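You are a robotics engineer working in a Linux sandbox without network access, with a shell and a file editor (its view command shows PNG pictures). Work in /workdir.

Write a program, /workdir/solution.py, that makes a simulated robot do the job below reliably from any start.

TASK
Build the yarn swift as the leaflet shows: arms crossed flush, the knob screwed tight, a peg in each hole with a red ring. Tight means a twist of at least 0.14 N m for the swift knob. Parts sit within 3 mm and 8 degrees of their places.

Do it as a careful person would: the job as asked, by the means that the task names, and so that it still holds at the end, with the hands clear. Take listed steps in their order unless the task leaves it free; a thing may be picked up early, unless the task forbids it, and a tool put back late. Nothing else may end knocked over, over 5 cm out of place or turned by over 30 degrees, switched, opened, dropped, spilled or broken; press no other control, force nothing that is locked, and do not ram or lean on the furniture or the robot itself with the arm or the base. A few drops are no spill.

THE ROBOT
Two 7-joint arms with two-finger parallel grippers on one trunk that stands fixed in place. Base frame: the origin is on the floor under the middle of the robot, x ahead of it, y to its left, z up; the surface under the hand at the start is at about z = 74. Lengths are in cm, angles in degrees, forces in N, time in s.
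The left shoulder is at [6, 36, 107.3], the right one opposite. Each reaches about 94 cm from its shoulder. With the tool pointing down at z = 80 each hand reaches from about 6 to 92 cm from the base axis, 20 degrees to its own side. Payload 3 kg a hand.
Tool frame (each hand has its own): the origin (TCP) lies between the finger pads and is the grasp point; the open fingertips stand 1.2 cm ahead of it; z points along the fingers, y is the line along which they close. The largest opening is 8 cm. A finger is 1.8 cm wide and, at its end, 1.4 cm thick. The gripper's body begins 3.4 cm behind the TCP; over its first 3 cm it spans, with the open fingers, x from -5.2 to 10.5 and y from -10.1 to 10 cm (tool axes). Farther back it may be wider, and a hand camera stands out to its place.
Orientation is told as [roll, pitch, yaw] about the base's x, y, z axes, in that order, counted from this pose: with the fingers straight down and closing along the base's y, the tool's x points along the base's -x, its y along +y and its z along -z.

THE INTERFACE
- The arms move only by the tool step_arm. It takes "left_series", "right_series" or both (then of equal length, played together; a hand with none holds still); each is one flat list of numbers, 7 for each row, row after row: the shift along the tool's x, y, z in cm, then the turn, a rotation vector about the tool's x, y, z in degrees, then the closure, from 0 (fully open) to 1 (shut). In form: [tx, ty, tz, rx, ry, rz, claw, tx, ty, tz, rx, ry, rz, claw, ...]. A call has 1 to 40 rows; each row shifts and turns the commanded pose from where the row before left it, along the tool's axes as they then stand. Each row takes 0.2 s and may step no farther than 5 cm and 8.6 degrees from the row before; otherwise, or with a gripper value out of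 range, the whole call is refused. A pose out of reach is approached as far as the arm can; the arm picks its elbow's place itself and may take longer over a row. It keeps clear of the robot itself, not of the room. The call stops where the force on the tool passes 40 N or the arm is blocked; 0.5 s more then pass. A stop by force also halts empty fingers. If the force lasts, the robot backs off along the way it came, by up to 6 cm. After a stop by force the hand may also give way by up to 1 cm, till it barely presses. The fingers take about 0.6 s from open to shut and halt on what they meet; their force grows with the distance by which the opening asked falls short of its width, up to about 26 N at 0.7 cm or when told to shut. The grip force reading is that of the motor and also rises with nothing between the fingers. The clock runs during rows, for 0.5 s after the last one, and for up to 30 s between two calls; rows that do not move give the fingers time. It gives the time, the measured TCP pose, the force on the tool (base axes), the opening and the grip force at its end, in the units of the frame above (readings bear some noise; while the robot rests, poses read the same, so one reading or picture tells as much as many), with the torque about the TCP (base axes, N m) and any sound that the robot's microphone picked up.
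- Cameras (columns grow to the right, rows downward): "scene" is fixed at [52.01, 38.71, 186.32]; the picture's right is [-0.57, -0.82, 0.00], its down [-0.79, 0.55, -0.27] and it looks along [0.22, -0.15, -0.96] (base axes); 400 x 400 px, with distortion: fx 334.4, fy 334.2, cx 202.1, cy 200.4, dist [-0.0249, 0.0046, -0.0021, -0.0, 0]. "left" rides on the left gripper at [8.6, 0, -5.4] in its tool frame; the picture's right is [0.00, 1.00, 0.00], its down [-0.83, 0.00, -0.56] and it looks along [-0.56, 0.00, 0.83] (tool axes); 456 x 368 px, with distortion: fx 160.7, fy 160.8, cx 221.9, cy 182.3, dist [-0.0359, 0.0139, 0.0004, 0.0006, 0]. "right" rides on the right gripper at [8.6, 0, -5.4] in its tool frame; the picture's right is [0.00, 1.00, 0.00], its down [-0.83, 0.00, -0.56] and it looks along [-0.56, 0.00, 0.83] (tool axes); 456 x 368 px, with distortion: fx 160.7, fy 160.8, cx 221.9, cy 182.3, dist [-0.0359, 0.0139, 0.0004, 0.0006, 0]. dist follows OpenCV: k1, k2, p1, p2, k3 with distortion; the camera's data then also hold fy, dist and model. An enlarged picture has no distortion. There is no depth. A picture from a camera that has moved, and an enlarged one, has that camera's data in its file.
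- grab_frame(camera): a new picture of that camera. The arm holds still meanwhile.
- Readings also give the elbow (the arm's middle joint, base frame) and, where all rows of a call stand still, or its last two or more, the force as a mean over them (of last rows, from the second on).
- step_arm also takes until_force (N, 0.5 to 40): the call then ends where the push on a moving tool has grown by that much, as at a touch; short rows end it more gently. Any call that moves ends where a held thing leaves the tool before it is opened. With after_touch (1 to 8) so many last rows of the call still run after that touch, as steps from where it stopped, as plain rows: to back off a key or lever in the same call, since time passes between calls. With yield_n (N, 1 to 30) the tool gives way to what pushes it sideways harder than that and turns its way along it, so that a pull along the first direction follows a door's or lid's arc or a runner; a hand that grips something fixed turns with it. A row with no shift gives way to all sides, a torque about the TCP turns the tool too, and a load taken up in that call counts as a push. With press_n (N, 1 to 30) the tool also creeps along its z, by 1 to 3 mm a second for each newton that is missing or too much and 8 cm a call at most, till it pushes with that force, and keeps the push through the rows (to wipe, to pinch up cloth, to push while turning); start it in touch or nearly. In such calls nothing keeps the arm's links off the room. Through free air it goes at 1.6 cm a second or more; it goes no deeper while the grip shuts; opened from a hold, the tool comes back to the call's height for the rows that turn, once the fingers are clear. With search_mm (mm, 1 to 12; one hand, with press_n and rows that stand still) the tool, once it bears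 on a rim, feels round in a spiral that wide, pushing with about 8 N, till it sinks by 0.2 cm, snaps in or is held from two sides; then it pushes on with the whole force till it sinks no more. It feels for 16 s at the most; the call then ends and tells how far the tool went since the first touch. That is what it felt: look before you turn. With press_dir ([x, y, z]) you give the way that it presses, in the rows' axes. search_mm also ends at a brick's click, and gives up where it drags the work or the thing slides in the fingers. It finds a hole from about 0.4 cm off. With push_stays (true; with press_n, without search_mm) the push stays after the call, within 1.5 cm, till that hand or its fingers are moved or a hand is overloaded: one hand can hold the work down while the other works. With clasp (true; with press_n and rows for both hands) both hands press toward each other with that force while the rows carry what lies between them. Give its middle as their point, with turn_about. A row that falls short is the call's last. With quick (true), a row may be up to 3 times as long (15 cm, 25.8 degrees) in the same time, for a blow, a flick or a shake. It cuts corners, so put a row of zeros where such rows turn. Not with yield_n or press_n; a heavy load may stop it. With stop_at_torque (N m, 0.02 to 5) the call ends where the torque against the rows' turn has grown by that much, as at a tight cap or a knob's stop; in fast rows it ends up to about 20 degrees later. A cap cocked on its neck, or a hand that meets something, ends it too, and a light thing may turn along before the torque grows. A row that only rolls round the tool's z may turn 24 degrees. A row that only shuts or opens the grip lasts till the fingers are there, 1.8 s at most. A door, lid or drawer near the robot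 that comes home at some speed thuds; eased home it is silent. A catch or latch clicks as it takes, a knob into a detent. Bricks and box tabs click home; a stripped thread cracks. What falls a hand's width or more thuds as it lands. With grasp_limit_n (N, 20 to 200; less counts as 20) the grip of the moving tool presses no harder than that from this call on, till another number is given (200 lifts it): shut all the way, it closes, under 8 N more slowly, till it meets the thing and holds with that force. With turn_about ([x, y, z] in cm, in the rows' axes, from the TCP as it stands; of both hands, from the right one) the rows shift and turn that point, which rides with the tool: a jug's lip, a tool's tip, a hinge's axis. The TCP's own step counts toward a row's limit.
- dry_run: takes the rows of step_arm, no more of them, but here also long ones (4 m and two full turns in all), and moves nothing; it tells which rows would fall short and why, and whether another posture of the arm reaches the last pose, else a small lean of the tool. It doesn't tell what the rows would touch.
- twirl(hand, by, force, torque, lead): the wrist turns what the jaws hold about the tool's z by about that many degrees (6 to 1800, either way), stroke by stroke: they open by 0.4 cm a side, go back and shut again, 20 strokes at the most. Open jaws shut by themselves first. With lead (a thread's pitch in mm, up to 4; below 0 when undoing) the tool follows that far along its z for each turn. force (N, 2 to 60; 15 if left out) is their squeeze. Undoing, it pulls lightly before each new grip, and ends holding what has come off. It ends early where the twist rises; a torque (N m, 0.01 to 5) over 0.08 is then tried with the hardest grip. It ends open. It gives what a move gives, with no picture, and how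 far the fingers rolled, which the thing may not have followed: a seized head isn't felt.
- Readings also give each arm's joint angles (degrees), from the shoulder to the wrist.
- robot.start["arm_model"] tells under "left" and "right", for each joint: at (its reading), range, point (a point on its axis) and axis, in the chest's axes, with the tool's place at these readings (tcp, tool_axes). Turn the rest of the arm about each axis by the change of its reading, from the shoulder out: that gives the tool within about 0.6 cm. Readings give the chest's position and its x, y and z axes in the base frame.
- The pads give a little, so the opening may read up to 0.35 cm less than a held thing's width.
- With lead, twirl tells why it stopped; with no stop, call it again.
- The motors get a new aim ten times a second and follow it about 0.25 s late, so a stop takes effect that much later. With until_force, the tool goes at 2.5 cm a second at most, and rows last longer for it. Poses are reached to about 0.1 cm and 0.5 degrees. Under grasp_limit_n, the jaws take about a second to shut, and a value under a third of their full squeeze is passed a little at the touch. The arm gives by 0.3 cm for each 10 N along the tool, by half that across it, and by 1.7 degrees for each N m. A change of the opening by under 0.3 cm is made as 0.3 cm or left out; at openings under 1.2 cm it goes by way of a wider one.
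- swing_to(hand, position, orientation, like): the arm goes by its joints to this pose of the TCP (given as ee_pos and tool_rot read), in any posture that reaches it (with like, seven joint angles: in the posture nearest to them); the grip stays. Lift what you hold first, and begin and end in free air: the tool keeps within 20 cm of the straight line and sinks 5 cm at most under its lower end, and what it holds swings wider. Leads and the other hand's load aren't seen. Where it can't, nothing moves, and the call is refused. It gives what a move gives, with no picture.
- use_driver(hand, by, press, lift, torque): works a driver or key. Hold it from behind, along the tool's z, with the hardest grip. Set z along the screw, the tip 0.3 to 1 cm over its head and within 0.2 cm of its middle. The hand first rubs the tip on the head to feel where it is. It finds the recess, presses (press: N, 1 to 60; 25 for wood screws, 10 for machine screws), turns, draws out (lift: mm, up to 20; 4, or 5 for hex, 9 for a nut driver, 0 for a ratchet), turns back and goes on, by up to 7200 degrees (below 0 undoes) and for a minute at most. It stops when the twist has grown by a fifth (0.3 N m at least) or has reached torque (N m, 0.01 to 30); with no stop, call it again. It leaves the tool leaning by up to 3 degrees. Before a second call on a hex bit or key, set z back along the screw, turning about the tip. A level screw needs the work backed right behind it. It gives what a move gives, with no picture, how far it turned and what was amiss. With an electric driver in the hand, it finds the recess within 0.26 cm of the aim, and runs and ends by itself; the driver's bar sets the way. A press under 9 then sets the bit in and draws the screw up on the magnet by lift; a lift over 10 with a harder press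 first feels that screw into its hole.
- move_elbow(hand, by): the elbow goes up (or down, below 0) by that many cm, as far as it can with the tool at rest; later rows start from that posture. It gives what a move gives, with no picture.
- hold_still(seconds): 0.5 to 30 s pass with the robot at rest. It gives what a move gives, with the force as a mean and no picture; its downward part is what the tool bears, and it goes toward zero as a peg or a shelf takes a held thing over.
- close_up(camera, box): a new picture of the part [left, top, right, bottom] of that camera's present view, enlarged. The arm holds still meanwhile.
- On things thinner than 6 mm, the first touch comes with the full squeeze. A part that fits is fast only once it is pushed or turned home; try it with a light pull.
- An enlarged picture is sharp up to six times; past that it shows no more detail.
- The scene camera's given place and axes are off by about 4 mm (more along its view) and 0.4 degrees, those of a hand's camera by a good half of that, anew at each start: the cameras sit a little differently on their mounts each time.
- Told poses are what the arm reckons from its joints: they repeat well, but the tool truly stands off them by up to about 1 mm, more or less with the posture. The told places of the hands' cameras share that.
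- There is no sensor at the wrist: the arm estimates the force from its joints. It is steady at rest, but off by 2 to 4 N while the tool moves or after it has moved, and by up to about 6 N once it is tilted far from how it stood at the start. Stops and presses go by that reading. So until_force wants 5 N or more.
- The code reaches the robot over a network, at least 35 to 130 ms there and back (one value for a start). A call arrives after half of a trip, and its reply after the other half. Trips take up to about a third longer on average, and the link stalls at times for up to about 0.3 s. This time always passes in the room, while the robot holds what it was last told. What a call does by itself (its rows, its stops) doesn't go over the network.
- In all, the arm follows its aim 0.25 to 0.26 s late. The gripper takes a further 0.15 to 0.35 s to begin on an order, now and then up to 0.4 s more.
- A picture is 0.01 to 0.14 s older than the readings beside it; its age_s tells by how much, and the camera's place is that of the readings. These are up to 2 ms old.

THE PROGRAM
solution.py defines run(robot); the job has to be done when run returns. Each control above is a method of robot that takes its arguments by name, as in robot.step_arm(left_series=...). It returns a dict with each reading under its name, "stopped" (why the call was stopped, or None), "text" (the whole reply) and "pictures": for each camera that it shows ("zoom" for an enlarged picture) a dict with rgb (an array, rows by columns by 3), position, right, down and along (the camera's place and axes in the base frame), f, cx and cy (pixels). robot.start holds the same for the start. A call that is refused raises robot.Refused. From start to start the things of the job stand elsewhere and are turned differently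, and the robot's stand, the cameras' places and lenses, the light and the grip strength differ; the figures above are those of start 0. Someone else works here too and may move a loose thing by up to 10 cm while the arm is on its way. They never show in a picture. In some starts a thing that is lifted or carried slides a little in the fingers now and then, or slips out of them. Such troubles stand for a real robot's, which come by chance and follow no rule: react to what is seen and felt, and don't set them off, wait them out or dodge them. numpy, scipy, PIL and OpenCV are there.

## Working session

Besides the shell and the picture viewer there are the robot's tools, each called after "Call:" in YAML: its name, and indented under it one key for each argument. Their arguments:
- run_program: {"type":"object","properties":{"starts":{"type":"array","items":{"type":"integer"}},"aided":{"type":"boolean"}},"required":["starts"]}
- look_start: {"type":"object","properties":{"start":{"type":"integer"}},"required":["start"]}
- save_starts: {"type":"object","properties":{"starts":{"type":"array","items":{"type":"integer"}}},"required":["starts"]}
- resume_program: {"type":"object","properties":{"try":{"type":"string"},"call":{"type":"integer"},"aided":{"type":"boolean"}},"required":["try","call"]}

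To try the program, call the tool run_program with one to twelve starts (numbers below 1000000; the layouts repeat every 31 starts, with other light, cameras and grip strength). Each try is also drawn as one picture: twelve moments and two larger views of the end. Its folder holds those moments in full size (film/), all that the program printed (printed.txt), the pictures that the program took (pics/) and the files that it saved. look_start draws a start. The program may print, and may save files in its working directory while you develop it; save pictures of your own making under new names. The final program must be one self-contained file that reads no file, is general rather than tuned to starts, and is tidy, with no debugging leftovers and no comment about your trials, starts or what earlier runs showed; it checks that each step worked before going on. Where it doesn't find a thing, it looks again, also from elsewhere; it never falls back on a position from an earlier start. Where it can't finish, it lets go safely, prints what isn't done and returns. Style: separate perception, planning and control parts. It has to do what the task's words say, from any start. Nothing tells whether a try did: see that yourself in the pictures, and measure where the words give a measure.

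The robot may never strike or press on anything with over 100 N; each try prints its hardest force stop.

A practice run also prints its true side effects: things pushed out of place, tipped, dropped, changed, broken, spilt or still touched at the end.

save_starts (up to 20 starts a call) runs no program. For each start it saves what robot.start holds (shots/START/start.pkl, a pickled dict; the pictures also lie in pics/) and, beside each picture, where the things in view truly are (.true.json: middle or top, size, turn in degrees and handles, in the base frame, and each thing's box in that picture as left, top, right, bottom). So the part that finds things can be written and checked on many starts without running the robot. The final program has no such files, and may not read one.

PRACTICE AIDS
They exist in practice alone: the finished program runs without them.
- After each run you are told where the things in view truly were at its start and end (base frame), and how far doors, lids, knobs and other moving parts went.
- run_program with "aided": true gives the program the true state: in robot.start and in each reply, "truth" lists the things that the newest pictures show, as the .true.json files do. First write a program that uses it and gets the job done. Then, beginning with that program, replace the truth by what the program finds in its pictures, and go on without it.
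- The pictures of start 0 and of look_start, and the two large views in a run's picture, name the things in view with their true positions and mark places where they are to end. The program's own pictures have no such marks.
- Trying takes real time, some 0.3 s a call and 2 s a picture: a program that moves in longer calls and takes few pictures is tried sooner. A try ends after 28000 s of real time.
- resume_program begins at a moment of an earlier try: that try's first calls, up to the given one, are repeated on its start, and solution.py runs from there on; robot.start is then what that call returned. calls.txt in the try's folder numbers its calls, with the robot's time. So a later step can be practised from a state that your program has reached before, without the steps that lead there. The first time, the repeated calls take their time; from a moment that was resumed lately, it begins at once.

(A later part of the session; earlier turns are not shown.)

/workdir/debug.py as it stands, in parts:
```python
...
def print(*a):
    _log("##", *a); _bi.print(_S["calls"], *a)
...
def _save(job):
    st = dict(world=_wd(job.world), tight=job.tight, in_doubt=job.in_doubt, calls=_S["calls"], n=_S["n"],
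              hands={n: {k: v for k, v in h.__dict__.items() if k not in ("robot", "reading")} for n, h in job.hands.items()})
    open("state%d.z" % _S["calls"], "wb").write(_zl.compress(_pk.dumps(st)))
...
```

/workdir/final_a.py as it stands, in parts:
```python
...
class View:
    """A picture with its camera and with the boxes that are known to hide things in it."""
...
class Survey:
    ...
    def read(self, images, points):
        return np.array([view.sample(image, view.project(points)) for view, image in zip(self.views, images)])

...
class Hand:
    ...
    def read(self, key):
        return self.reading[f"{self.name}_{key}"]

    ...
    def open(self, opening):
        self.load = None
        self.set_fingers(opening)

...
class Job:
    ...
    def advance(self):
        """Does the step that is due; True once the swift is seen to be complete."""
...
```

View /tmp/m1.png

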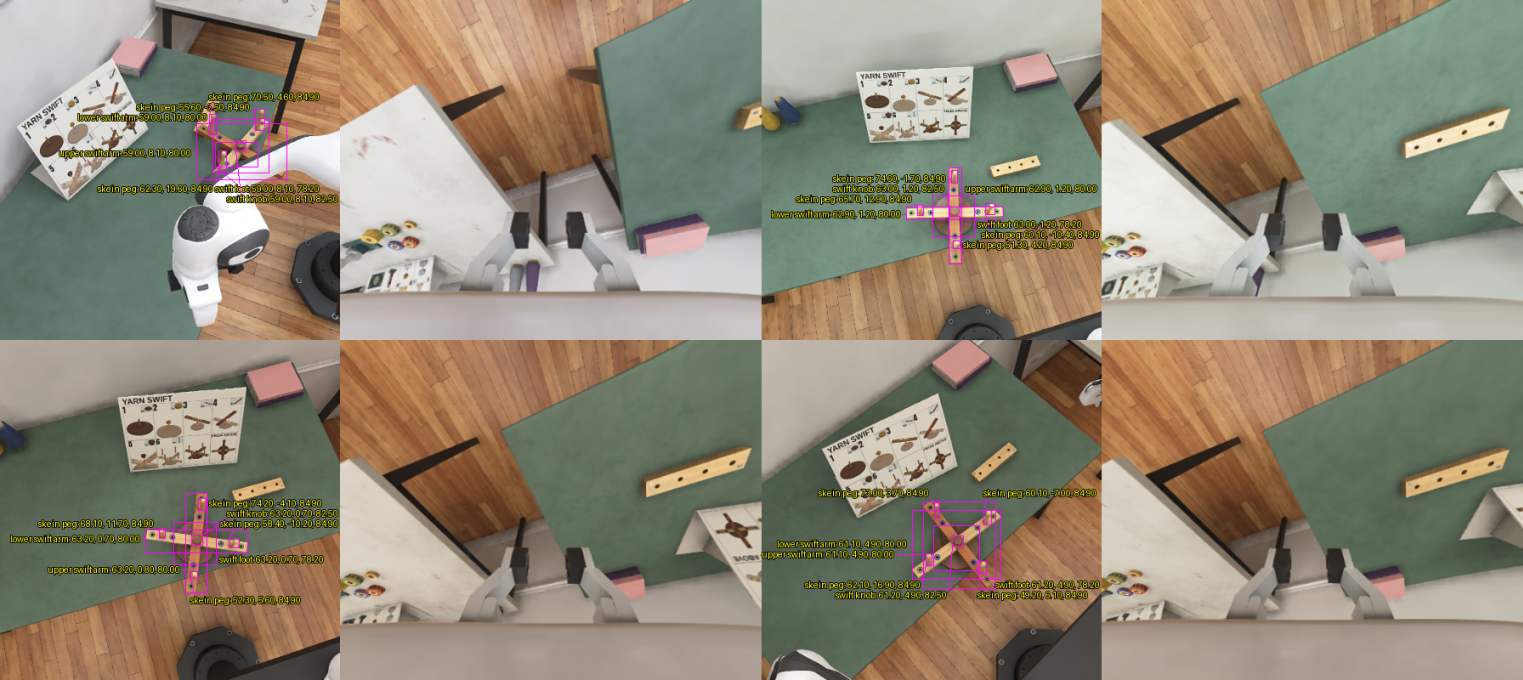

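View /workdir/runs/098_start215/film.png

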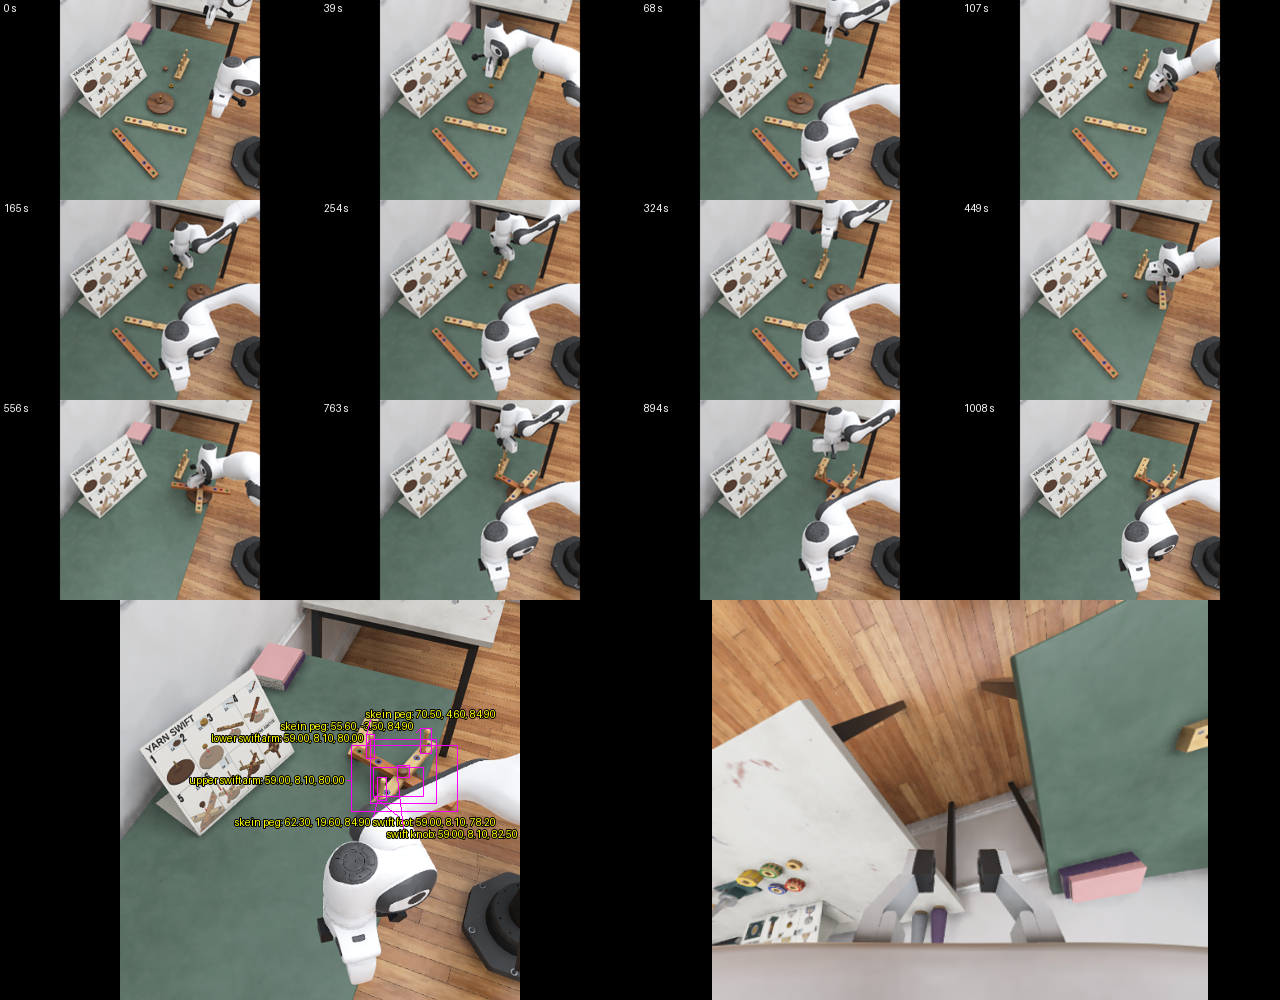

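Call:
run_program:
  starts: [220,221,222,223,224,225]

```text
start 220: the program ran to its end; ended at 654 s after 610 calls; force stops 0; side effects: none; picture: runs/099_start220/film.png
truly, at the start (base frame, cm): swift foot middle [76.6, 20.9, 78.2], turned 26.0 degrees; bearing ring middle [72.4, -4.3, 74.5], turned -37.0 degrees; lower swift arm middle [77.1, 38.7, 75.0], turned -4.0 degrees; upper swift arm middle [81.3, 59.3, 75.0], turned -141.0 degrees; skein peg middle [81.0, -11.0, 79.9], turned -90.0 degrees; skein peg middle [81.0, -16.0, 79.9], turned -90.0 degrees; skein peg middle [81.0, -21.0, 79.9], turned -90.0 degrees; skein peg middle [81.0, -26.0, 79.9], turned -90.0 degrees; swift knob middle [71.0, -15.8, 75.3], turned 123.0 degrees
truly, at the end (base frame, cm): swift foot middle [63.9, 6.0, 78.2], turned -28.0 degrees; lower swift arm middle [63.9, 6.0, 80.0], turned -108.0 degrees; upper swift arm middle [63.9, 6.0, 80.0], turned 162.0 degrees; skein peg middle [67.7, 17.4, 84.9], turned -123.0 degrees; skein peg middle [52.5, 9.8, 84.9], turned -70.0 degrees; skein peg middle [60.2, -5.4, 84.9], turned -134.0 degrees; skein peg middle [75.2, 2.2, 84.9], turned -63.0 degrees; swift knob middle [63.9, 6.0, 82.5], turned -44.0 degrees
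setback: moved: foot
setback: the lower arm slipped out of the fingers
The swift is built.

start 221: the program ran to its end; ended at 846 s after 737 calls; force stops 0; side effects: none; picture: runs/099_start221/film.png
truly, at the start (base frame, cm): swift foot middle [74.1, 10.9, 78.2], turned -155.0 degrees; bearing ring middle [83.7, -5.4, 74.5], turned -36.0 degrees; lower swift arm middle [75.3, 34.3, 75.0], turned 176.0 degrees; upper swift arm middle [83.9, 48.5, 75.0], turned 165.0 degrees; skein peg middle [76.0, -6.0, 79.9], turned -90.0 degrees; skein peg middle [76.0, -11.0, 79.9], turned -90.0 degrees; skein peg middle [76.0, -16.0, 79.9], turned -90.0 degrees; skein peg middle [76.0, -21.0, 79.9], turned -90.0 degrees; swift knob middle [64.5, -24.8, 75.3], turned -157.0 degrees
truly, at the end (base frame, cm): swift foot middle [60.3, 7.9, 78.2], turned 175.0 degrees; lower swift arm middle [60.3, 7.9, 80.0], turned 85.0 degrees; upper swift arm middle [60.2, 7.9, 80.0], turned 175.0 degrees; skein peg middle [61.4, 19.8, 84.9], turned -110.0 degrees; skein peg middle [59.2, -4.1, 84.9], turned -140.0 degrees; skein peg middle [48.3, 9.0, 84.9], turned -50.0 degrees; skein peg middle [72.2, 6.8, 84.9], turned -20.0 degrees; swift knob middle [60.3, 7.9, 82.5], turned 5.0 degrees
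setback: the foot slipped out of the fingers
setback: the ring isn't where it was last seen
The swift is built.

start 222: the program ran to its end; ended at 642 s after 615 calls; force stops 0; side effects: none; picture: runs/099_start222/film.png
truly, at the start (base frame, cm): swift foot middle [79.1, -1.8, 78.2], turned -76.0 degrees; bearing ring middle [67.6, -15.8, 74.5], turned -136.0 degrees; lower swift arm middle [74.2, 27.5, 75.0], turned 3.0 degrees; upper swift arm middle [86.9, 40.6, 75.0], turned -176.0 degrees; skein peg middle [76.0, -21.0, 79.9], turned -90.0 degrees; skein peg middle [76.0, -26.0, 79.9], turned -90.0 degrees; skein peg middle [76.0, -31.0, 79.9], turned -90.0 degrees; skein peg middle [76.0, -36.0, 79.9], turned -90.0 degrees; swift knob middle [60.8, -17.6, 75.3], turned 114.0 degrees
truly, at the end (base frame, cm): swift foot middle [61.3, 6.0, 78.2], turned -154.0 degrees; lower swift arm middle [61.3, 6.0, 80.0], turned 171.0 degrees; upper swift arm middle [61.3, 6.0, 80.0], turned 82.0 degrees; skein peg middle [73.2, 4.2, 84.9], turned -24.0 degrees; skein peg middle [49.5, 7.8, 84.9], turned -60.0 degrees; skein peg middle [62.9, 17.9, 84.9], turned -102.0 degrees; skein peg middle [59.6, -5.9, 84.9], turned -47.0 degrees; swift knob middle [61.3, 6.0, 82.5], turned -177.0 degrees
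The swift is built.

start 223: the program ran to its end; ended at 728 s after 659 calls; force stops 0; side effects: none; picture: runs/099_start223/film.png
truly, at the start (base frame, cm): swift foot middle [77.6, 23.3, 78.2], turned -29.0 degrees; bearing ring middle [76.3, -3.1, 74.5], turned -21.0 degrees; lower swift arm middle [82.0, 40.0, 75.0], turned 4.0 degrees; upper swift arm middle [88.9, 55.9, 75.0], turned -151.0 degrees; skein peg middle [81.0, -11.0, 79.9], turned -90.0 degrees; skein peg middle [81.0, -16.0, 79.9], turned -90.0 degrees; skein peg middle [81.0, -21.0, 79.9], turned -90.0 degrees; skein peg middle [81.0, -26.0, 79.9], turned -90.0 degrees; swift knob middle [73.9, -9.4, 75.3], turned -75.0 degrees
truly, at the end (base frame, cm): swift foot middle [64.4, 2.1, 78.2], turned -120.0 degrees; lower swift arm middle [64.4, 2.0, 80.0], turned 173.0 degrees; upper swift arm middle [64.4, 2.0, 80.0], turned 84.0 degrees; skein peg middle [76.3, 0.6, 84.9], turned -22.0 degrees; skein peg middle [63.2, -9.9, 84.9], turned -142.0 degrees; skein peg middle [52.5, 3.4, 84.9], turned -32.0 degrees; skein peg middle [65.6, 13.9, 84.9], turned -146.0 degrees; swift knob middle [64.4, 2.1, 82.5], turned 78.0 degrees
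The swift is built.

start 224: the program ran to its end; ended at 537 s after 266 calls; force stops 0; side effects: none; picture: runs/099_start224/film.png
truly, at the start (base frame, cm): swift foot middle [69.3, 10.5, 78.2], turned -97.0 degrees; bearing ring middle [71.3, -4.3, 74.5], turned 28.0 degrees; lower swift arm middle [72.8, 27.5, 75.0], turned 167.0 degrees; upper swift arm middle [81.5, 45.6, 75.0], turned -31.0 degrees; skein peg middle [76.0, -21.0, 79.9], turned -90.0 degrees; skein peg middle [76.0, -26.0, 79.9], turned -90.0 degrees; skein peg middle [76.0, -31.0, 79.9], turned -90.0 degrees; skein peg middle [76.0, -36.0, 79.9], turned -90.0 degrees; swift knob middle [73.2, -11.6, 75.3], turned 34.0 degrees
truly, at the end (base frame, cm): swift foot middle [60.1, 6.8, 78.2], turned -104.0 degrees; bearing ring middle [71.3, -4.3, 74.5], turned 28.0 degrees; lower swift arm middle [72.8, 27.5, 75.0], turned 167.0 degrees; upper swift arm middle [81.5, 45.6, 75.0], turned -31.0 degrees; skein peg middle [76.0, -21.0, 79.9], turned -90.0 degrees; skein peg middle [76.0, -26.0, 79.9], turned -90.0 degrees; skein peg middle [76.0, -31.0, 79.9], turned -90.0 degrees; skein peg middle [76.0, -36.0, 79.9], turned -90.0 degrees; swift knob middle [73.2, -11.6, 75.3], turned 34.0 degrees
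setback: no hand can get at the ring
setback: the ring isn't at hand
setback: no hand can get at the ring
setback: the ring isn't at hand
setback: no hand can get at the ring
setback: the ring isn't at hand
setback: no hand can get at the ring
setback: the ring isn't at hand
setback: no hand can get at the ring
setback: the ring isn't at hand
setback: no hand can get at the ring
setback: the ring isn't at hand
setback: no hand can get at the ring
Not done: the ring isn't mounted; the lower arm isn't mounted; the upper arm isn't mounted; the knob isn't mounted; the knob isn't tight; peg 1 isn't in a red hole; peg 2 isn't in a red hole; peg 3 isn't in a red hole; peg 4 isn't in a red hole

start 225: the program ran to its end; ended at 712 s after 668 calls; force stops 0; side effects: none; picture: runs/099_start225/film.png
truly, at the start (base frame, cm): swift foot middle [74.5, 7.5, 78.2], turned 21.0 degrees; bearing ring middle [69.6, -14.6, 74.5], turned 18.0 degrees; lower swift arm middle [83.5, 30.9, 75.0], turned 5.0 degrees; upper swift arm middle [70.4, 47.3, 75.0], turned 9.0 degrees; skein peg middle [76.0, -21.0, 79.9], turned -90.0 degrees; skein peg middle [76.0, -26.0, 79.9], turned -90.0 degrees; skein peg middle [76.0, -31.0, 79.9], turned -90.0 degrees; skein peg middle [76.0, -36.0, 79.9], turned -90.0 degrees; swift knob middle [88.7, -20.1, 75.3], turned 119.0 degrees
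truly, at the end (base frame, cm): swift foot middle [63.4, 0.7, 78.2], turned -45.0 degrees; lower swift arm middle [63.3, 0.8, 80.0], turned -106.0 degrees; upper swift arm middle [63.4, 0.8, 80.0], turned -17.0 degrees; skein peg middle [51.9, 4.3, 84.9], turned -61.0 degrees; skein peg middle [74.8, -2.7, 84.9], turned -70.0 degrees; skein peg middle [60.0, -10.7, 84.9], turned -152.0 degrees; skein peg middle [66.7, 12.3, 84.9], turned -106.0 degrees; swift knob middle [63.4, 0.7, 82.5], turned -119.0 degrees
The swift is built.
```

View /workdir/runs/099_start224/film.png

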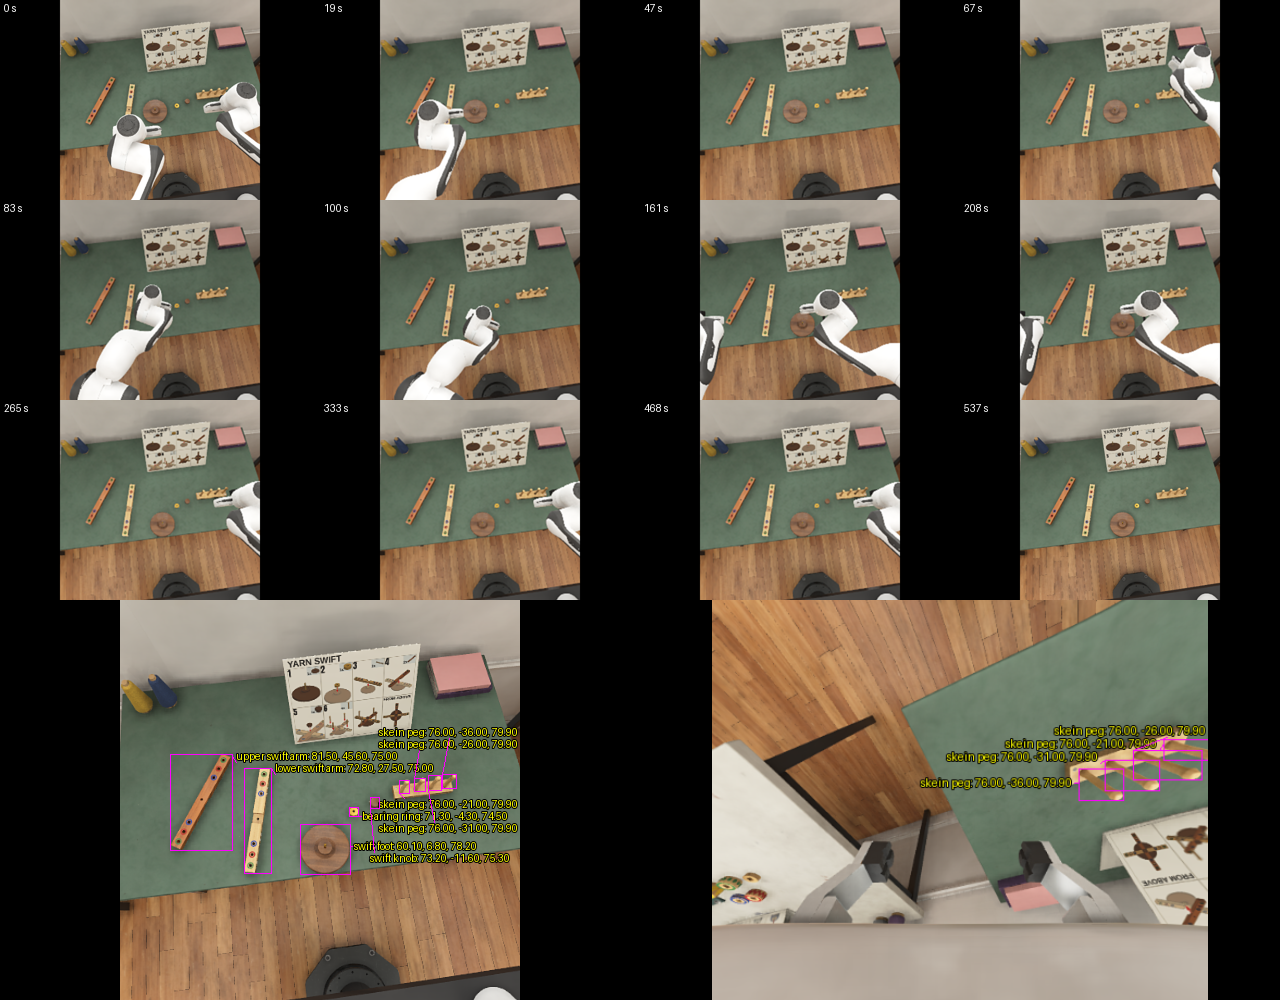

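```bash
cd /workdir; sed -n 36,60p t11.py | cut -c1-200; grep -n "def pick_plainly\|def pick_for_seat\|def pick_for_spot\|def mountable\|def can_lift\|def spot_finder\|def spots\|def pick_for_site\|def site\b" src/20_plan.py; awk '{print $4}' runs/099_start224/calls.txt | uniq -c | head -70 | tr -s ' \n' ' '
```

```text
        p=s.planner.push(name,exits,h.load,h.name,h.grip)
        if p.start is None: s.say('NOPUSH'); return False
        s.say('PUSH %s l%.0f'%(p.shift[:2].round(),lean_of(p.start))); s.carry_to(h,p.start,4); h.pose=shifted(h.pose,p.shift+2*UP)
        q=shifted(s.world.poses[name],0.85*p.shift); s.world.move(name,q)
        m=middle_of(name,q)
        if gap(m,s.world.axis)>BASE_RADIUS and lowest(q,part_of(name).boxes)>1: s.world.move(name,shifted(q,-BASE_TOP*UP+2*(m-s.world.axis)*[1,1,0]/8))
        return True
    def go(s,n=24):
        try:
            for i in range(n):
                if s.advance(): return True
            s.say('LOOP!!!')
        except Setback as e: s.say('SETBACK!!! %s'%e)
        return False
if __name__=='__main__':
  for k,dd in enumerate(pickle.load(open('worlds.pkl','rb'))):
    if len(sys.argv)>1 and str(k) not in sys.argv[1:]: continue
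    t=time.time(); J=Fake(dd); J.go(); print(k,' | '.join(J.o),'%.0fs'%(time.time()-t),flush=True)
440:    def pick_for_seat(self, name, hands=HANDS, extra=()):
446:    def can_lift(self, name):
526:    def site(self):
536:    def pick_for_site(self, name, hands=HANDS):
540:    def mountable(self, name):
549:    def spots(self, name, near, tipped):
586:    def spot_finder(self, name, near):
589:        def spots(tipped):
613:    def pick_for_spot(self, name, hands=HANDS):
617:    def pick_plainly(self, name, hands=HANDS):
 1 step_arm 1 hold_still 1 grab_frame 1 step_arm 1 hold_still 1 grab_frame 1 step_arm 1 hold_still 1 grab_frame 1 step_arm 1 hold_still 1 grab_frame 2 step_arm 1 hold_still 1 grab_frame 1 close_up 1 step_arm 1 hold_still 1 grab_frame 1 close_up 1 step_arm 1 hold_still 1 grab_frame 1 close_up 1 step_arm 1 hold_still 1 grab_frame 1 close_up 1 step_arm 1 hold_still 1 grab_frame 1 close_up 1 step_arm 1 hold_still 1 grab_frame 1 close_up 2 step_arm 1 hold_still 1 grab_frame 1 close_up 1 step_arm 1 hold_still 1 grab_frame 1 close_up 1 step_arm 1 hold_still 1 grab_frame 1 close_up 1 step_arm 1 hold_still 1 grab_frame 1 close_up 1 step_arm 1 hold_still 1 grab_frame 1 close_up 1 step_arm 1 hold_still 1 grab_frame 1 close_up 4 step_arm 1 hold_still 1 grab_frame 1 close_up 4 step_arm 1 hold_still 1 grab_frame 1 close_up 5 step_arm 1 hold_still 
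```

```bash
cd /workdir; cat > b4.py <<'EOF'
def _HOOK(job):
    try:
        for _ in range(3):
            _save(job)
            if job.world.mounted: break
            job.advance()
    except Setback as e:
        _bi.print("SETBACK", e); _save(job)
    return True
EOF
./build.sh - b4.py; sed -n 440,452p src/20_plan.py; sed -n 497,622p src/20_plan.py
```

```text
2684 solution.py
    def pick_for_seat(self, name, hands=HANDS, extra=()):
        if not self.can_lift(name):
            return None
        return self.pick(name, hands, lambda hand, grip: self.seat(name, hand, grip)[0],
                         (0,) if name == "knob" else None, extra=extra)

    def can_lift(self, name):
        """Whether nothing is over a part; one that is on the spindle slides up it."""
        pose = self.world.poses[name]
        spheres = self.world.spheres([name, "foot", "ring"])
        spheres = spheres[spheres[:, 2] > middle_of(name, pose)[2] + 1.2]
        return name in PEGS and not is_tipped(name, pose) or spacing(placed_balls(name, pose), spheres) > 0


    def sweep_room(self, position):
        """How far the cross stays from tall things when it turns about this position."""
        spheres = self.world.spheres(self.world.mounted + ["foot"])
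        tall = (spheres[:, 2] + spheres[:, 3] > TABLE + 4) & (spheres[:, 2] - spheres[:, 3] < TABLE + 8)
        return spacing(np.r_[position, SWEEP][None], spheres[tall])

    def site_cost(self, position):
        """How well a position suits the foot; infinite where the swift can't be built."""
        world, room = self.world, self.sweep_room(position)
        if room < 0.7 or world.edge_distance(position) < 7.5:
            return np.inf
        cost = 0.6 * max(3 - room, 0) + 0.5 * max(9.5 - world.edge_distance(position), 0)
        for name in world.loose(("rack", *SEAT)):
            spot = world.poses[name][:3, 3]
            reach = gap(position, SHOULDERS[nearest_hand(spot)])
            beside = spacing(np.r_[position, BASE_RADIUS][None], placed_balls(name, world.poses[name]))
            if name in ARMS:
                if reach > 77.5 or beside < 0.7 or gap(spot, position) < 12.5:
                    return np.inf
                cost += 0.15 * max(reach - 72, 0) + 0.3 * max(2.5 - beside, 0)
            elif name == "rack":
                if reach > 86 or beside < 1:
                    return np.inf
                cost += 0.6 * max(reach - 68, 0)
            else:
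                cost += 3.0 * (beside < 2) + 1.5 * (reach > 77.5 or name == "knob" and gap(spot, position) < 23)
        return cost

    def site(self):
        """The best position for the foot; it stays where it is if that is nearly as good."""
        here = self.world.axis
        options = [(self.site_cost(here) - 2.5, here)]
        for x, y in itertools.product(np.arange(56, 86, 1.0), np.arange(-16, 44, 1.0)):
            position = np.array([x, y, TABLE])
            options.append((self.site_cost(position) + 0.02 * gap(position, here), position))
        cost, position = min(options, key=first)
        return position if cost < np.inf else None

    def pick_for_site(self, name, hands=HANDS):
        site = self.site()
        return self.pick(name, hands, lambda hand, grip: self.place(name, hand, grip, site)[0])

    def mountable(self, name):
        """Whether a small part can be taken from where it lies to the spindle when its turn comes."""
        axis = self.world.axis
        yaw = azimuth(self.world.poses[name][:3, 3] - axis)
        cross = [placed_balls(arm, level(axis + SEAT[arm] * UP, yaw + way)) for arm, way in zip(ARMS, (-45, 45))]
        return self.pick_for_seat(name, extra=cross * (name == "knob")) is not None

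    # ---- spots to set things aside ----

    def spots(self, name, near, tipped):
        """Free poses on the table from which a part is easy to take on, the nearest first."""
        def righting(hand, grip):
            key = (hand, grip.round(2).tobytes())
            if name in PEGS and key not in racking:
                handy = tilt_of(grip) < tilt_of(RIGHTING_GRIP) + 5 and self.rack_place(name, hand, grip)[0] < np.inf
                racking[key] = 0.0 if handy else np.inf
            return racking.get(key, 0.0)

        world, racking = self.world, {}
        site = world.axis if world.mounted or "foot" not in world.poses else self.site()
        site = world.axis if site is None else site
        kept_free, margin = (BASE_RADIUS, 2.5) if name in ARMS + PEGS else (SWEEP - 3, 5.0)
        spheres = np.vstack([world.spheres([name]), np.r_[site, kept_free]])
        able = [hand for hand in HANDS if name not in PEGS or self.rack_place(name, hand, RIGHTING_GRIP)[0] < np.inf]
        yaws = (180, 135, 225) if tipped else (0, -30, 30) if name in ARMS else (0,)
        for position in sorted(SPOTS, key=lambda position: gap(position, near)):
            hands = [hand for hand in able if gap(position, SHOULDERS[hand]) < (72 if tipped else 76)
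                     and (tipped or gap(site, SHOULDERS[hand]) < 78)]
            for yaw in yaws if hands and world.edge_distance(position) > (7 if tipped else 5) else ():
                pose = resting(name, position, bearing(hands[0], position) + yaw, 90 * tipped)
                if (spacing(placed_balls(name, pose), spheres) > margin
                        and self.supposing(name, pose).pick(name, hands, righting, limit=4.5 + (name in PEGS))):
                    yield pose

    def relay_spots(self, name, giver):
        """Poses in which one hand can lay a peg down for the other, the nearest to that other hand first."""
        world, (taker,) = self.world, set(HANDS) - {giver}
        spheres = world.spheres([name])
        shared = [position for position in SPOTS if world.edge_distance(position) > 4
                  and all(gap(position, shoulder) < 81 for shoulder in SHOULDERS.values())]
        for position in sorted(shared, key=lambda position: gap(position, SHOULDERS[taker])):
            for pose in (resting(name, position, yaw, 90) for yaw in range(0, 360, 45)):
                if (spacing(placed_balls(name, pose), spheres) > 1
                        and self.supposing(name, pose).pick_plainly(name, [taker])):
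                    yield pose

    def spot_finder(self, name, near):
        """A function that tells, for a hand and its grip, where to set a part aside, as (cost, pose)."""
        @functools.lru_cache(maxsize=None)
        def spots(tipped):
            return [(0.0, spot) for spot in itertools.islice(self.spots(name, near, tipped), 16)]

        @functools.lru_cache(maxsize=None)
        def relays(hand):
            needed = name in PEGS and hand != nearest_hand(self.world.poses["rack"][:3, 3])
            return [(6.0, spot) for spot in itertools.islice(self.relay_spots(name, hand), 40 * needed)]

        def options(hand, tipped):
            yield from spots(tipped)
            yield from relays(hand) if tipped else ()

        def find(hand, grip):
            lean = least_lean(name, grip)
            tipped = lean is not None and abs(lean) > TIPPED - 6
            for detour, spot in () if lean is None else options(hand, tipped):
                yaws = yaw_of(spot) + np.array([180 * (lean < 0)] if tipped else [0, 180])
                position = np.r_[middle_of(name, spot)[:2], TABLE]
                cost, pose = self.place(name, hand, grip, position, yaws if tipped or name in ARMS else None, lean=lean)
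                if pose is not None:
                    return cost + detour + 6 * tipped + abs(lean) / 20, pose
            return np.inf, None
        return find

    def pick_for_spot(self, name, hands=HANDS):
        find = self.spot_finder(name, self.world.poses[name][:3, 3])
        return self.pick(name, hands, lambda hand, grip: find(hand, grip)[0]) if self.can_lift(name) else None

    def pick_plainly(self, name, hands=HANDS):
        return self.pick(name, hands, limit=6.0) if self.can_lift(name) else None

    # ---- making way: sliding an arm, which on the spindle turns the cross or hauls the swift ----

    def pick_for_slide(self, name, hands, slide):
```

Call:
run_program:
  starts: [224]
  aided: true

```text
start 224: the program ran to its end; ended at 115 s after 96 calls; force stops 0; side effects: none; picture: runs/100_start224/film.png
truly, at the start (base frame, cm): swift foot middle [69.3, 10.5, 78.2], turned -97.0 degrees; bearing ring middle [71.3, -4.3, 74.5], turned 28.0 degrees; lower swift arm middle [72.8, 27.5, 75.0], turned 167.0 degrees; upper swift arm middle [81.5, 45.6, 75.0], turned -31.0 degrees; skein peg middle [76.0, -21.0, 79.9], turned -90.0 degrees; skein peg middle [76.0, -26.0, 79.9], turned -90.0 degrees; skein peg middle [76.0, -31.0, 79.9], turned -90.0 degrees; skein peg middle [76.0, -36.0, 79.9], turned -90.0 degrees; swift knob middle [73.2, -11.6, 75.3], turned 34.0 degrees
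truly, at the end (base frame, cm): swift foot middle [60.1, 6.8, 78.2], turned -104.0 degrees; bearing ring middle [71.3, -4.3, 74.5], turned 28.0 degrees; lower swift arm middle [73.1, 33.9, 75.0], turned 169.0 degrees; upper swift arm middle [81.5, 45.6, 75.0], turned -31.0 degrees; skein peg middle [76.0, -21.0, 79.9], turned -90.0 degrees; skein peg middle [76.0, -26.0, 79.9], turned -90.0 degrees; skein peg middle [76.0, -31.0, 79.9], turned -90.0 degrees; skein peg middle [76.0, -36.0, 79.9], turned -90.0 degrees; swift knob middle [73.2, -11.6, 75.3], turned 34.0 degrees
SETBACK moved: lower arm, ring
```

```bash
cd /workdir; cp final_a.py solution.py; d=$(ls -d runs/* | tail -1); ls $d/*.z; cut -c1-330 $d/log.txt | grep -v " f0[0-9][0-9] "
```

```text
runs/100_start224/state0.z
runs/100_start224/state92.z
runs/100_start224/state96.z
[   0    0.0] advance
[   0    0.0] put_back left:None
[   0    0.0] put_back right:None
[   0    0.0] look_around
[  12   13.7] survey s001
[  12   13.7]    -> take_stock missing [] foot [69.2 10.5 74. ] lower arm [72.6 27.6 74. ] upper arm [81.3 45.6 74. ] rack [ 75.8 -28.2  74. ] peg 1 [ 75.8 -35.7  74.5] peg 2 [ 75.8 -30.7  74.5] peg 3 [ 75.8 -25.7  74.5] peg 4 [ 75.8 -20.7  74.5] ring [57.  30.8 74. ] knob [ 73.8 -11.5  74. ]
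[  13   21.2] calibrate left:None
[  37   43.2]    mount [-0.05  0.04  0.03] [-0.01  0.03  0.09] point [69.24 10.64 74.  ] miss 0.04 6
[  38   49.5] calibrate right:None
[  62   74.5]    mount [-0.09  0.1  -0.51] [-0.08 -0.08 -0.05] point [ 76.02 -28.53  74.  ] miss 0.11 6
[  62   74.5] handle foot
[  62   74.5] reach_for foot
[  77   94.5]    -> reach_for left open 3.5 cost 1.7 tool [69.22, 10.61, 80.06] [-0.1, 0.4, -21.9]
[  78   95.7]    -> close width 0.80
[  79   97.4] set_down left:foot
[  86  103.9]    STOP stopped in row 3 (left hand): the force on the tool changed by as much [60.03, 6.88, 80.09] [0.2, -1.7, -1.2]
[  92  109.0] advance
[  92  109.0] handle ring
[  92  109.0] reach_for ring
[  96  114.4] end
```

```bash
cd /workdir; sed -n 8,220p src/13_survey.py; grep -n "def forget" -A8 src/20_plan.py; ls t*.py | tr '\n' ' '; ls runs/*/s001.pkl | wc -l
```

```text
CELL = 0.5
GRID = np.stack(np.meshgrid(np.arange(40, 112, CELL), np.arange(-70, 100, CELL), indexing="ij"), -1)


def ramp(values, low, high):
    return np.clip((values - low) / (high - low), 0.0, 1.0)


def kernel(inside, size):
    """A filter that averages over the cells for which inside(x, y) holds."""
    x, y = np.meshgrid(*[np.arange(-size, size + CELL / 2, CELL)] * 2, indexing="ij")
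    return inside(x, y).astype(np.float32)


def ring_kernel(inner, outer):
    return kernel(lambda x, y: (np.hypot(x, y) >= inner) & (np.hypot(x, y) <= outer), np.ceil(outer))


def bar_kernels(length, width, yaw):
    """Filters for a bar that lies at this yaw, and for the margin round it."""
    along = heading(yaw)

    def within(x, y, margin):
        return ((np.abs(x * along[0] + y * along[1]) <= length / 2 + margin)
                & (np.abs(y * along[0] - x * along[1]) <= width / 2 + margin))

    size = np.ceil(length / 2 + 3.5)
    return (kernel(lambda x, y: within(x, y, -0.2), size),
            kernel(lambda x, y: within(x, y, 2.6) & ~within(x, y, 1.0), size))


class Survey:
    """Maps of the table from a few views, and the search for each kind of part in them.

    The table's top is green; wood and brass are warmer, and the leaflet is white.
    """

    def __init__(self, views):
        self.views = views
        self.tints = [self.tint(view) for view in views]
        self.solid = [ramp(t[..., 0], 0.06, 0.14) for t in self.tints]
        self.warm = [s * ramp(t[..., 0] - t[..., 1], 0.12, 0.25) for s, t in zip(self.solid, self.tints)]
        self.known = [np.zeros(s.shape, bool) for s in self.solid]
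        self.floor = np.full(GRID.shape[:2], TABLE)
        green = np.nan_to_num(1 - self.plan(self.solid, 0.0)).max(0) > 0.7
        green &= np.nanmin(np.nan_to_num(np.abs(self.plan([t[..., 1] for t in self.tints], 0.0)), nan=1), 0) < 0.1
        green = cv2.morphologyEx(green.astype(np.uint8), cv2.MORPH_OPEN, np.ones((5, 5), np.uint8))
        contours, _ = cv2.findContours(green, cv2.RETR_EXTERNAL, cv2.CHAIN_APPROX_SIMPLE)
        self.top = np.zeros_like(green)
        if contours:
            cv2.fillConvexPoly(self.top, cv2.convexHull(max(contours, key=cv2.contourArea)), 1)

    @staticmethod
    def tint(view):
        """Redness, blueness and brightness against the table; NaN where the hand is in the way."""
        logs = np.log(cv2.GaussianBlur(view.rgb, (0, 0), 0.7) + 6)
        tint = np.dstack([logs[..., 0] - logs[..., 1], logs[..., 2] - logs[..., 1], logs[..., 1]])
        columns, rows = np.meshgrid(np.arange(0, view.size[0], 4), np.arange(0, view.size[1], 4))
        rays = np.dstack([(np.dstack([columns, rows]) - view.centre) / view.focal, np.ones(rows.shape)])
        clear = view.unscreened(carry(view.camera, 20 * rays)).astype(np.uint8)
        clear = cv2.resize(cv2.erode(clear, np.ones((3, 3), np.uint8)), tuple(int(s) for s in view.size))
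        clear[[0, -1]] = clear[:, [0, -1]] = 0
        greenish = (clear > 0) & (tint[..., 0] < -0.05) & (tint[..., 1] < 0.03) & (tint[..., 2] > 3.6)
        if greenish.any():
            tint -= np.median(tint[greenish], 0)
        tint[clear == 0] = np.nan
        return tint

    def read(self, images, points):
        return np.array([view.sample(image, view.project(points)) for view, image in zip(self.views, images)])

    def plan(self, images, height):
        """Each view's image as it falls on the places at this height over what things can rest on."""
        return self.read(images, np.dstack([GRID, self.floor + height]))

    @staticmethod
    def silhouette(view, spheres):
        mask = np.zeros(view.rgb.shape[:2], np.uint8)
        depths = carry(inverse(view.camera), spheres[:, :3])[:, 2]
        for pixel, radius, depth in zip(view.project(spheres[:, :3]), spheres[:, 3], depths):
            if depth > 3:
                size = view.focal[0] * (radius + 0.35) / depth + 1
                cv2.circle(mask, (int(round(pixel[0])), int(round(pixel[1]))), int(round(size)), 1, -1)
        return mask > 0

    def explain(self, name, pose):
        """Takes a known thing out of the search; on the dark foot, paler things can still be made out."""
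        spheres = placed_balls(name, pose)
        if name == "foot":
            self.floor[np.linalg.norm(GRID - pose[:2, 3], axis=-1) < BASE_RADIUS] = TABLE + BASE_TOP
            for view, tint, solid, warm in zip(self.views, self.tints, self.solid, self.warm):
                mask = self.silhouette(view, spheres) & (solid > 0)
                if mask.any():
                    pale = ramp(tint[mask, 2] - np.percentile(tint[mask, 2], 35), 0.3, 0.55)
                    solid[mask] *= pale
                    warm[mask] *= pale
            spheres = spheres[spheres[:, 2] > TABLE + HUB_TOP]
        for view, known in zip(self.views, self.known):
            known |= self.silhouette(view, spheres)

    def open_images(self, images):
        """The images with NaN wherever a known thing is seen."""
        copies = [image.astype(np.float32) for image in images]
        for image, known in zip(copies, self.known):
            image[known] = np.nan
        return copies

    def evidence(self, images, height):
        """The weighted sum of the views at a height, and the sum of the weights."""
        maps = self.plan(self.open_images(images), height)
        nearness = [np.minimum(1, 1600 / (((GRID - v.eye[:2]) ** 2).sum(-1) + (v.eye[2] - TABLE) ** 2)) ** 2
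                    for v in self.views]
        weights = np.isfinite(maps) * np.array(nearness)
        return (np.nan_to_num(maps) * weights).sum(0).astype(np.float32), weights.sum(0).astype(np.float32)

    def contrast(self, inner, outer, body, margin):
        """How much more of the body than of its margin is filled, at each place."""
        def share(evidence, window, doubt):
            total, weight = (cv2.filter2D(e, -1, window / window.sum()) for e in evidence)
            return total / (weight + doubt)
        return (share(inner, body, 0.04) - share(outer, margin, 0.01)) * self.top

    @staticmethod
    def peaks(score, least, apart, count):
        """The cells of the best places in a map."""
        score, found = score.copy(), []
        while len(found) < count and score.max() > least:
            cell = np.unravel_index(score.argmax(), score.shape)
            found.append(cell)
            score[np.linalg.norm(GRID - GRID[cell], axis=-1) < apart] = 0
        return found

    def discs(self, radius, height, least, count):
        score = self.contrast(self.evidence(self.warm, height), self.evidence(self.solid, height),
                              ring_kernel(0, 0.85 * radius), ring_kernel(radius + 1.0, radius + 2.2))
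        return [level((*GRID[cell], self.floor[cell])) for cell in self.peaks(score, least, 2 * radius, count)]

    def bars(self, length, width, heights, least, count):
        """Poses of long things; the first of the heights is that of one that lies flat."""
        yaws = np.arange(0, 180, 4 if length > 20 else 10)
        windows = [bar_kernels(length, width, yaw) for yaw in yaws]
        maps = [(self.evidence(self.warm, height), self.evidence(self.solid, height)) for height in heights]
        scores = np.array([[self.contrast(*pair, *window) for window in windows] for pair in maps])
        best, found = scores.max((0, 1)), []
        for _ in range(count):
            for cell in self.peaks(best, least, 1, 1):
                layer, index = np.unravel_index(scores[(..., *cell)].argmax(), scores.shape[:2])
                pose = level((*GRID[cell], self.floor[cell] + heights[layer] - heights[0]), yaws[index])
                found.append(pose)
                local = np.abs((GRID - GRID[cell]) @ pose[:2, :2])
                best[(local[..., 0] < length) & (local[..., 1] < max(width, 2.5))] = 0
        return found

    def likeness(self, name, pose):
        """Above 0 where the colour at a place is that of the part rather than that of its look-alike."""
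        points = [(x, 0, ARM_HEIGHT) for x in (-6, -5, -4, 4, 5, 6)] if name in ARMS else circle(0.9, UP, 1.0)[0]
        values = self.read(self.open_images(self.tints), carry(pose, points)).reshape(-1, 3)
        values = values[values[:, 0] > 0.1]
        red, blue, bright = np.median(values, 0) if len(values) else np.zeros(3)
        ruddy = red - bright - 0.15 + (0 if name in ARMS else blue)
        return ruddy if name in ("upper arm", "knob") else -ruddy

    def hints(self, name, missing):
        """Places where a part may be, the likeliest first."""
        if name == "foot":
            return self.discs(BASE_RADIUS, 1.5, 0.45, 1)
        if name == "rack":
            return self.bars(20.0, 4.4, (1.3,), 0.4, 1)
        if name in PEGS:
            return self.bars(PEG_LENGTH, 1.5, (0.85,), 0.25, 3)
        if name in ARMS:
            spots = self.bars(ARM_LENGTH, ARM_WIDTH, (1.2, 3.5), 0.35, 2)
        else:
            spots = self.discs(1.6, 1.1, 0.25, 3)
        if LOOK_ALIKE[name] not in missing:
            return spots
        rivals = sorted(spots[:2], key=lambda pose: -self.likeness(name, pose))
        return [pose for pose in rivals[:1] if len(rivals) == 2 or self.likeness(name, pose) > 0]

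    def refine(self, name, hint):
        """Fits the outline of a part that stands on the table, in the two views that are nearest to it."""
        pose = level((*hint[:2, 3], TABLE), yaw_of(hint))
        views = sorted((v for v in self.views if v.sees(pose[None, :3, 3] + UP)[0]),
                       key=lambda v: gap(v.eye, pose[:3, 3]))
        long = name in ARMS + ("rack",)
        for spread in ((1.2 + 0.8 * long, 1.0, 0, 0, 0, 4 * long), (0.5, 0.4, 0, 0, 0, 1.5 * long)):
            pose = fit_outline(views[:2], part_of(name).shape, pose, spread).pose
        return pose

    def peg_stands(self, pose):
        """Whether a peg stands at this place."""
        shaft = carry(pose, [(0, 0, z) for z in np.arange(4.0, 10.5, 0.5)])
        wide = [cv2.dilate(np.nan_to_num(w), np.ones((3, 3), np.uint8)) + 0 * w for w in self.warm]
        values = self.read(self.open_images(wide), shaft)
        return np.isfinite(values).any() and np.nanmean(values) > 0.7

    def find_backdrop(self):
        """Balls that cover the leaflet, which stands at the back and leans away."""
        pale = [s - w for s, w in zip(self.solid, self.warm)]
        maps = self.plan(self.solid, 0.0)
        covered = (np.nan_to_num(maps, nan=1).min(0) > 0.5) & (np.nan_to_num(self.plan(pale, 0.0)).max(0) > 0.5)
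        covered = cv2.morphologyEx(covered.astype(np.uint8), cv2.MORPH_CLOSE, np.ones((3, 3), np.uint8))
        contours, _ = cv2.findContours(covered & self.top, cv2.RETR_EXTERNAL, cv2.CHAIN_APPROX_SIMPLE)
        covered[:] = 0
        for contour in contours:
            if cv2.contourArea(contour) * CELL ** 2 > 40:
                cv2.fillConvexPoly(covered, cv2.convexHull(contour), 1)
        spheres = [np.zeros((0, 4))]
        for column in np.flatnonzero(covered.any(0))[::3]:
            x, y = GRID[covered[:, column].argmax(), column]
            rise = np.arange(0, 28, 1.8)
            spheres.append(np.c_[x + 1.2 + rise * 0.35, np.full(len(rise), y), TABLE + rise, np.full(len(rise), 1.4)])
        return np.vstack(spheres)
248:    def forget(self, name):
249-        """Notes that a thing has to be searched for; the rack is fixed, and the swift holds together."""
250-        fixed = (name == "rack" or name in self.mounted and name in ("ring", *ARMS)
251-                 or name == "foot" and "lower arm" in self.mounted)
252-        if name in self.poses and not fixed:
253-            self.lost[name] = self.take(name)
254-
255-    def supposing(self, name, pose):
256-        """A copy of the world in which a thing has moved to this pose."""
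t1.py t10.py t11.py t12.py t13.py t14.py t15.py t16.py t17.py t18.py t19.py t2.py t3.py t4.py t5.py t6.py t7.py t8.py t9.py t_dump.py t_edge.py t_mont.py t_mount.py t_reach.py 70
```

View /workdir/runs/100_start224/s001.jpg

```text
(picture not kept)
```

```bash
cd /workdir; cp final_a.py solution.py; sed -n 1,14p t13.py | cut -c1-200; cat > t20.py <<'EOF'
import sys,glob,pickle,re
exec("".join(open(f).read() for f in sorted(glob.glob('/workdir/src/[0-9]*.py'))))
def mk(d):
    v=View.__new__(View); return v
src=open('/workdir/t13.py').read()
EOF
grep -n "class View" -A22 src/11_fit.py | head -40; grep -ln "s001" t*.py; grep -n "LOOK_ALIKE" src/*.py | head -2; grep -n "def missing" -A4 src/20_plan.py
```

```text
from t11 import *
class F2(Fake):
    def rack_peg(s,h):
        _,p=s.planner.rack_place(h.load,h.name,h.grip)
        v=s.planner.viewpoints(h.name,MOUNT,s.world.poses['rack'][:3,3],22,1)
        for q in v:
            if s.planner.route(h.name,shifted(h.pose,2.5*UP),q,1.3,(h.load,h.held)) is None: s.say('NOROUTE1')
            h.pose=shifted(q,-2.5*UP)
        s.carry_to(h,p,4); s.world.move(h.load,p); s.say('RACK%d/%d'%(tilt_of(h.pose),wrapped(yaw_of(h.pose)-bearing(h.name,h.pose[:3,3])))); h.load=None
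        if s.planner.route(h.name,shifted(h.pose,6*UP),PARKING[h.name],2.6) is None: s.say('NOROUTE2')
s0=pickle.load(open(sorted(glob.glob('shots/*/start.pkl'))[0],'rb'))
class R: start=s0
MOUNT=Hand(R,'right').mount
rng=np.random.default_rng(int(sys.argv[1])); W=pickle.load(open('worlds.pkl','rb'))
19:class View:
20-    """A picture with its camera and with the boxes that are known to hide things in it."""
21-
22-    def __init__(self, picture, camera, tool=None, screens=()):
23-        self.rgb = np.asarray(picture["rgb"], np.float32)
24-        self.colour = cv2.GaussianBlur(self.rgb @ OPPONENT.T, (0, 0), 0.7)
25-        self.size = np.array(self.rgb.shape[1::-1])
26-        self.focal = np.array([picture["f"], picture.get("fy", picture["f"])])
27-        self.centre = np.array([picture["cx"], picture["cy"]])
28-        self.lens = np.array(picture.get("dist", np.zeros(5)), float)
29-        self.camera, self.tool, self.screens = camera, tool, list(screens)
30-
31-    @property
32-    def eye(self):
33-        return self.camera[:3, 3]
34-
35-    def behind(self, screens):
36-        """The same view, with further things that hide part of it."""
37-        view = copy.copy(self)
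38-        view.screens = self.screens + list(screens)
39-        return view
40-
41-    def project(self, points, camera=None):
src/13_survey.py:7:LOOK_ALIKE = {"ring": "knob", "knob": "ring", "lower arm": "upper arm", "upper arm": "lower arm"}
src/13_survey.py:182:        if LOOK_ALIKE[name] not in missing:
262:    def missing(self):
263-        return [name for name in ("foot", *ARMS, "rack", *PEGS, "ring", "knob") if name not in self.poses]
264-
265-    def loose(self, names):
266-        return [name for name in names if name in self.poses and name not in self.mounted]
```

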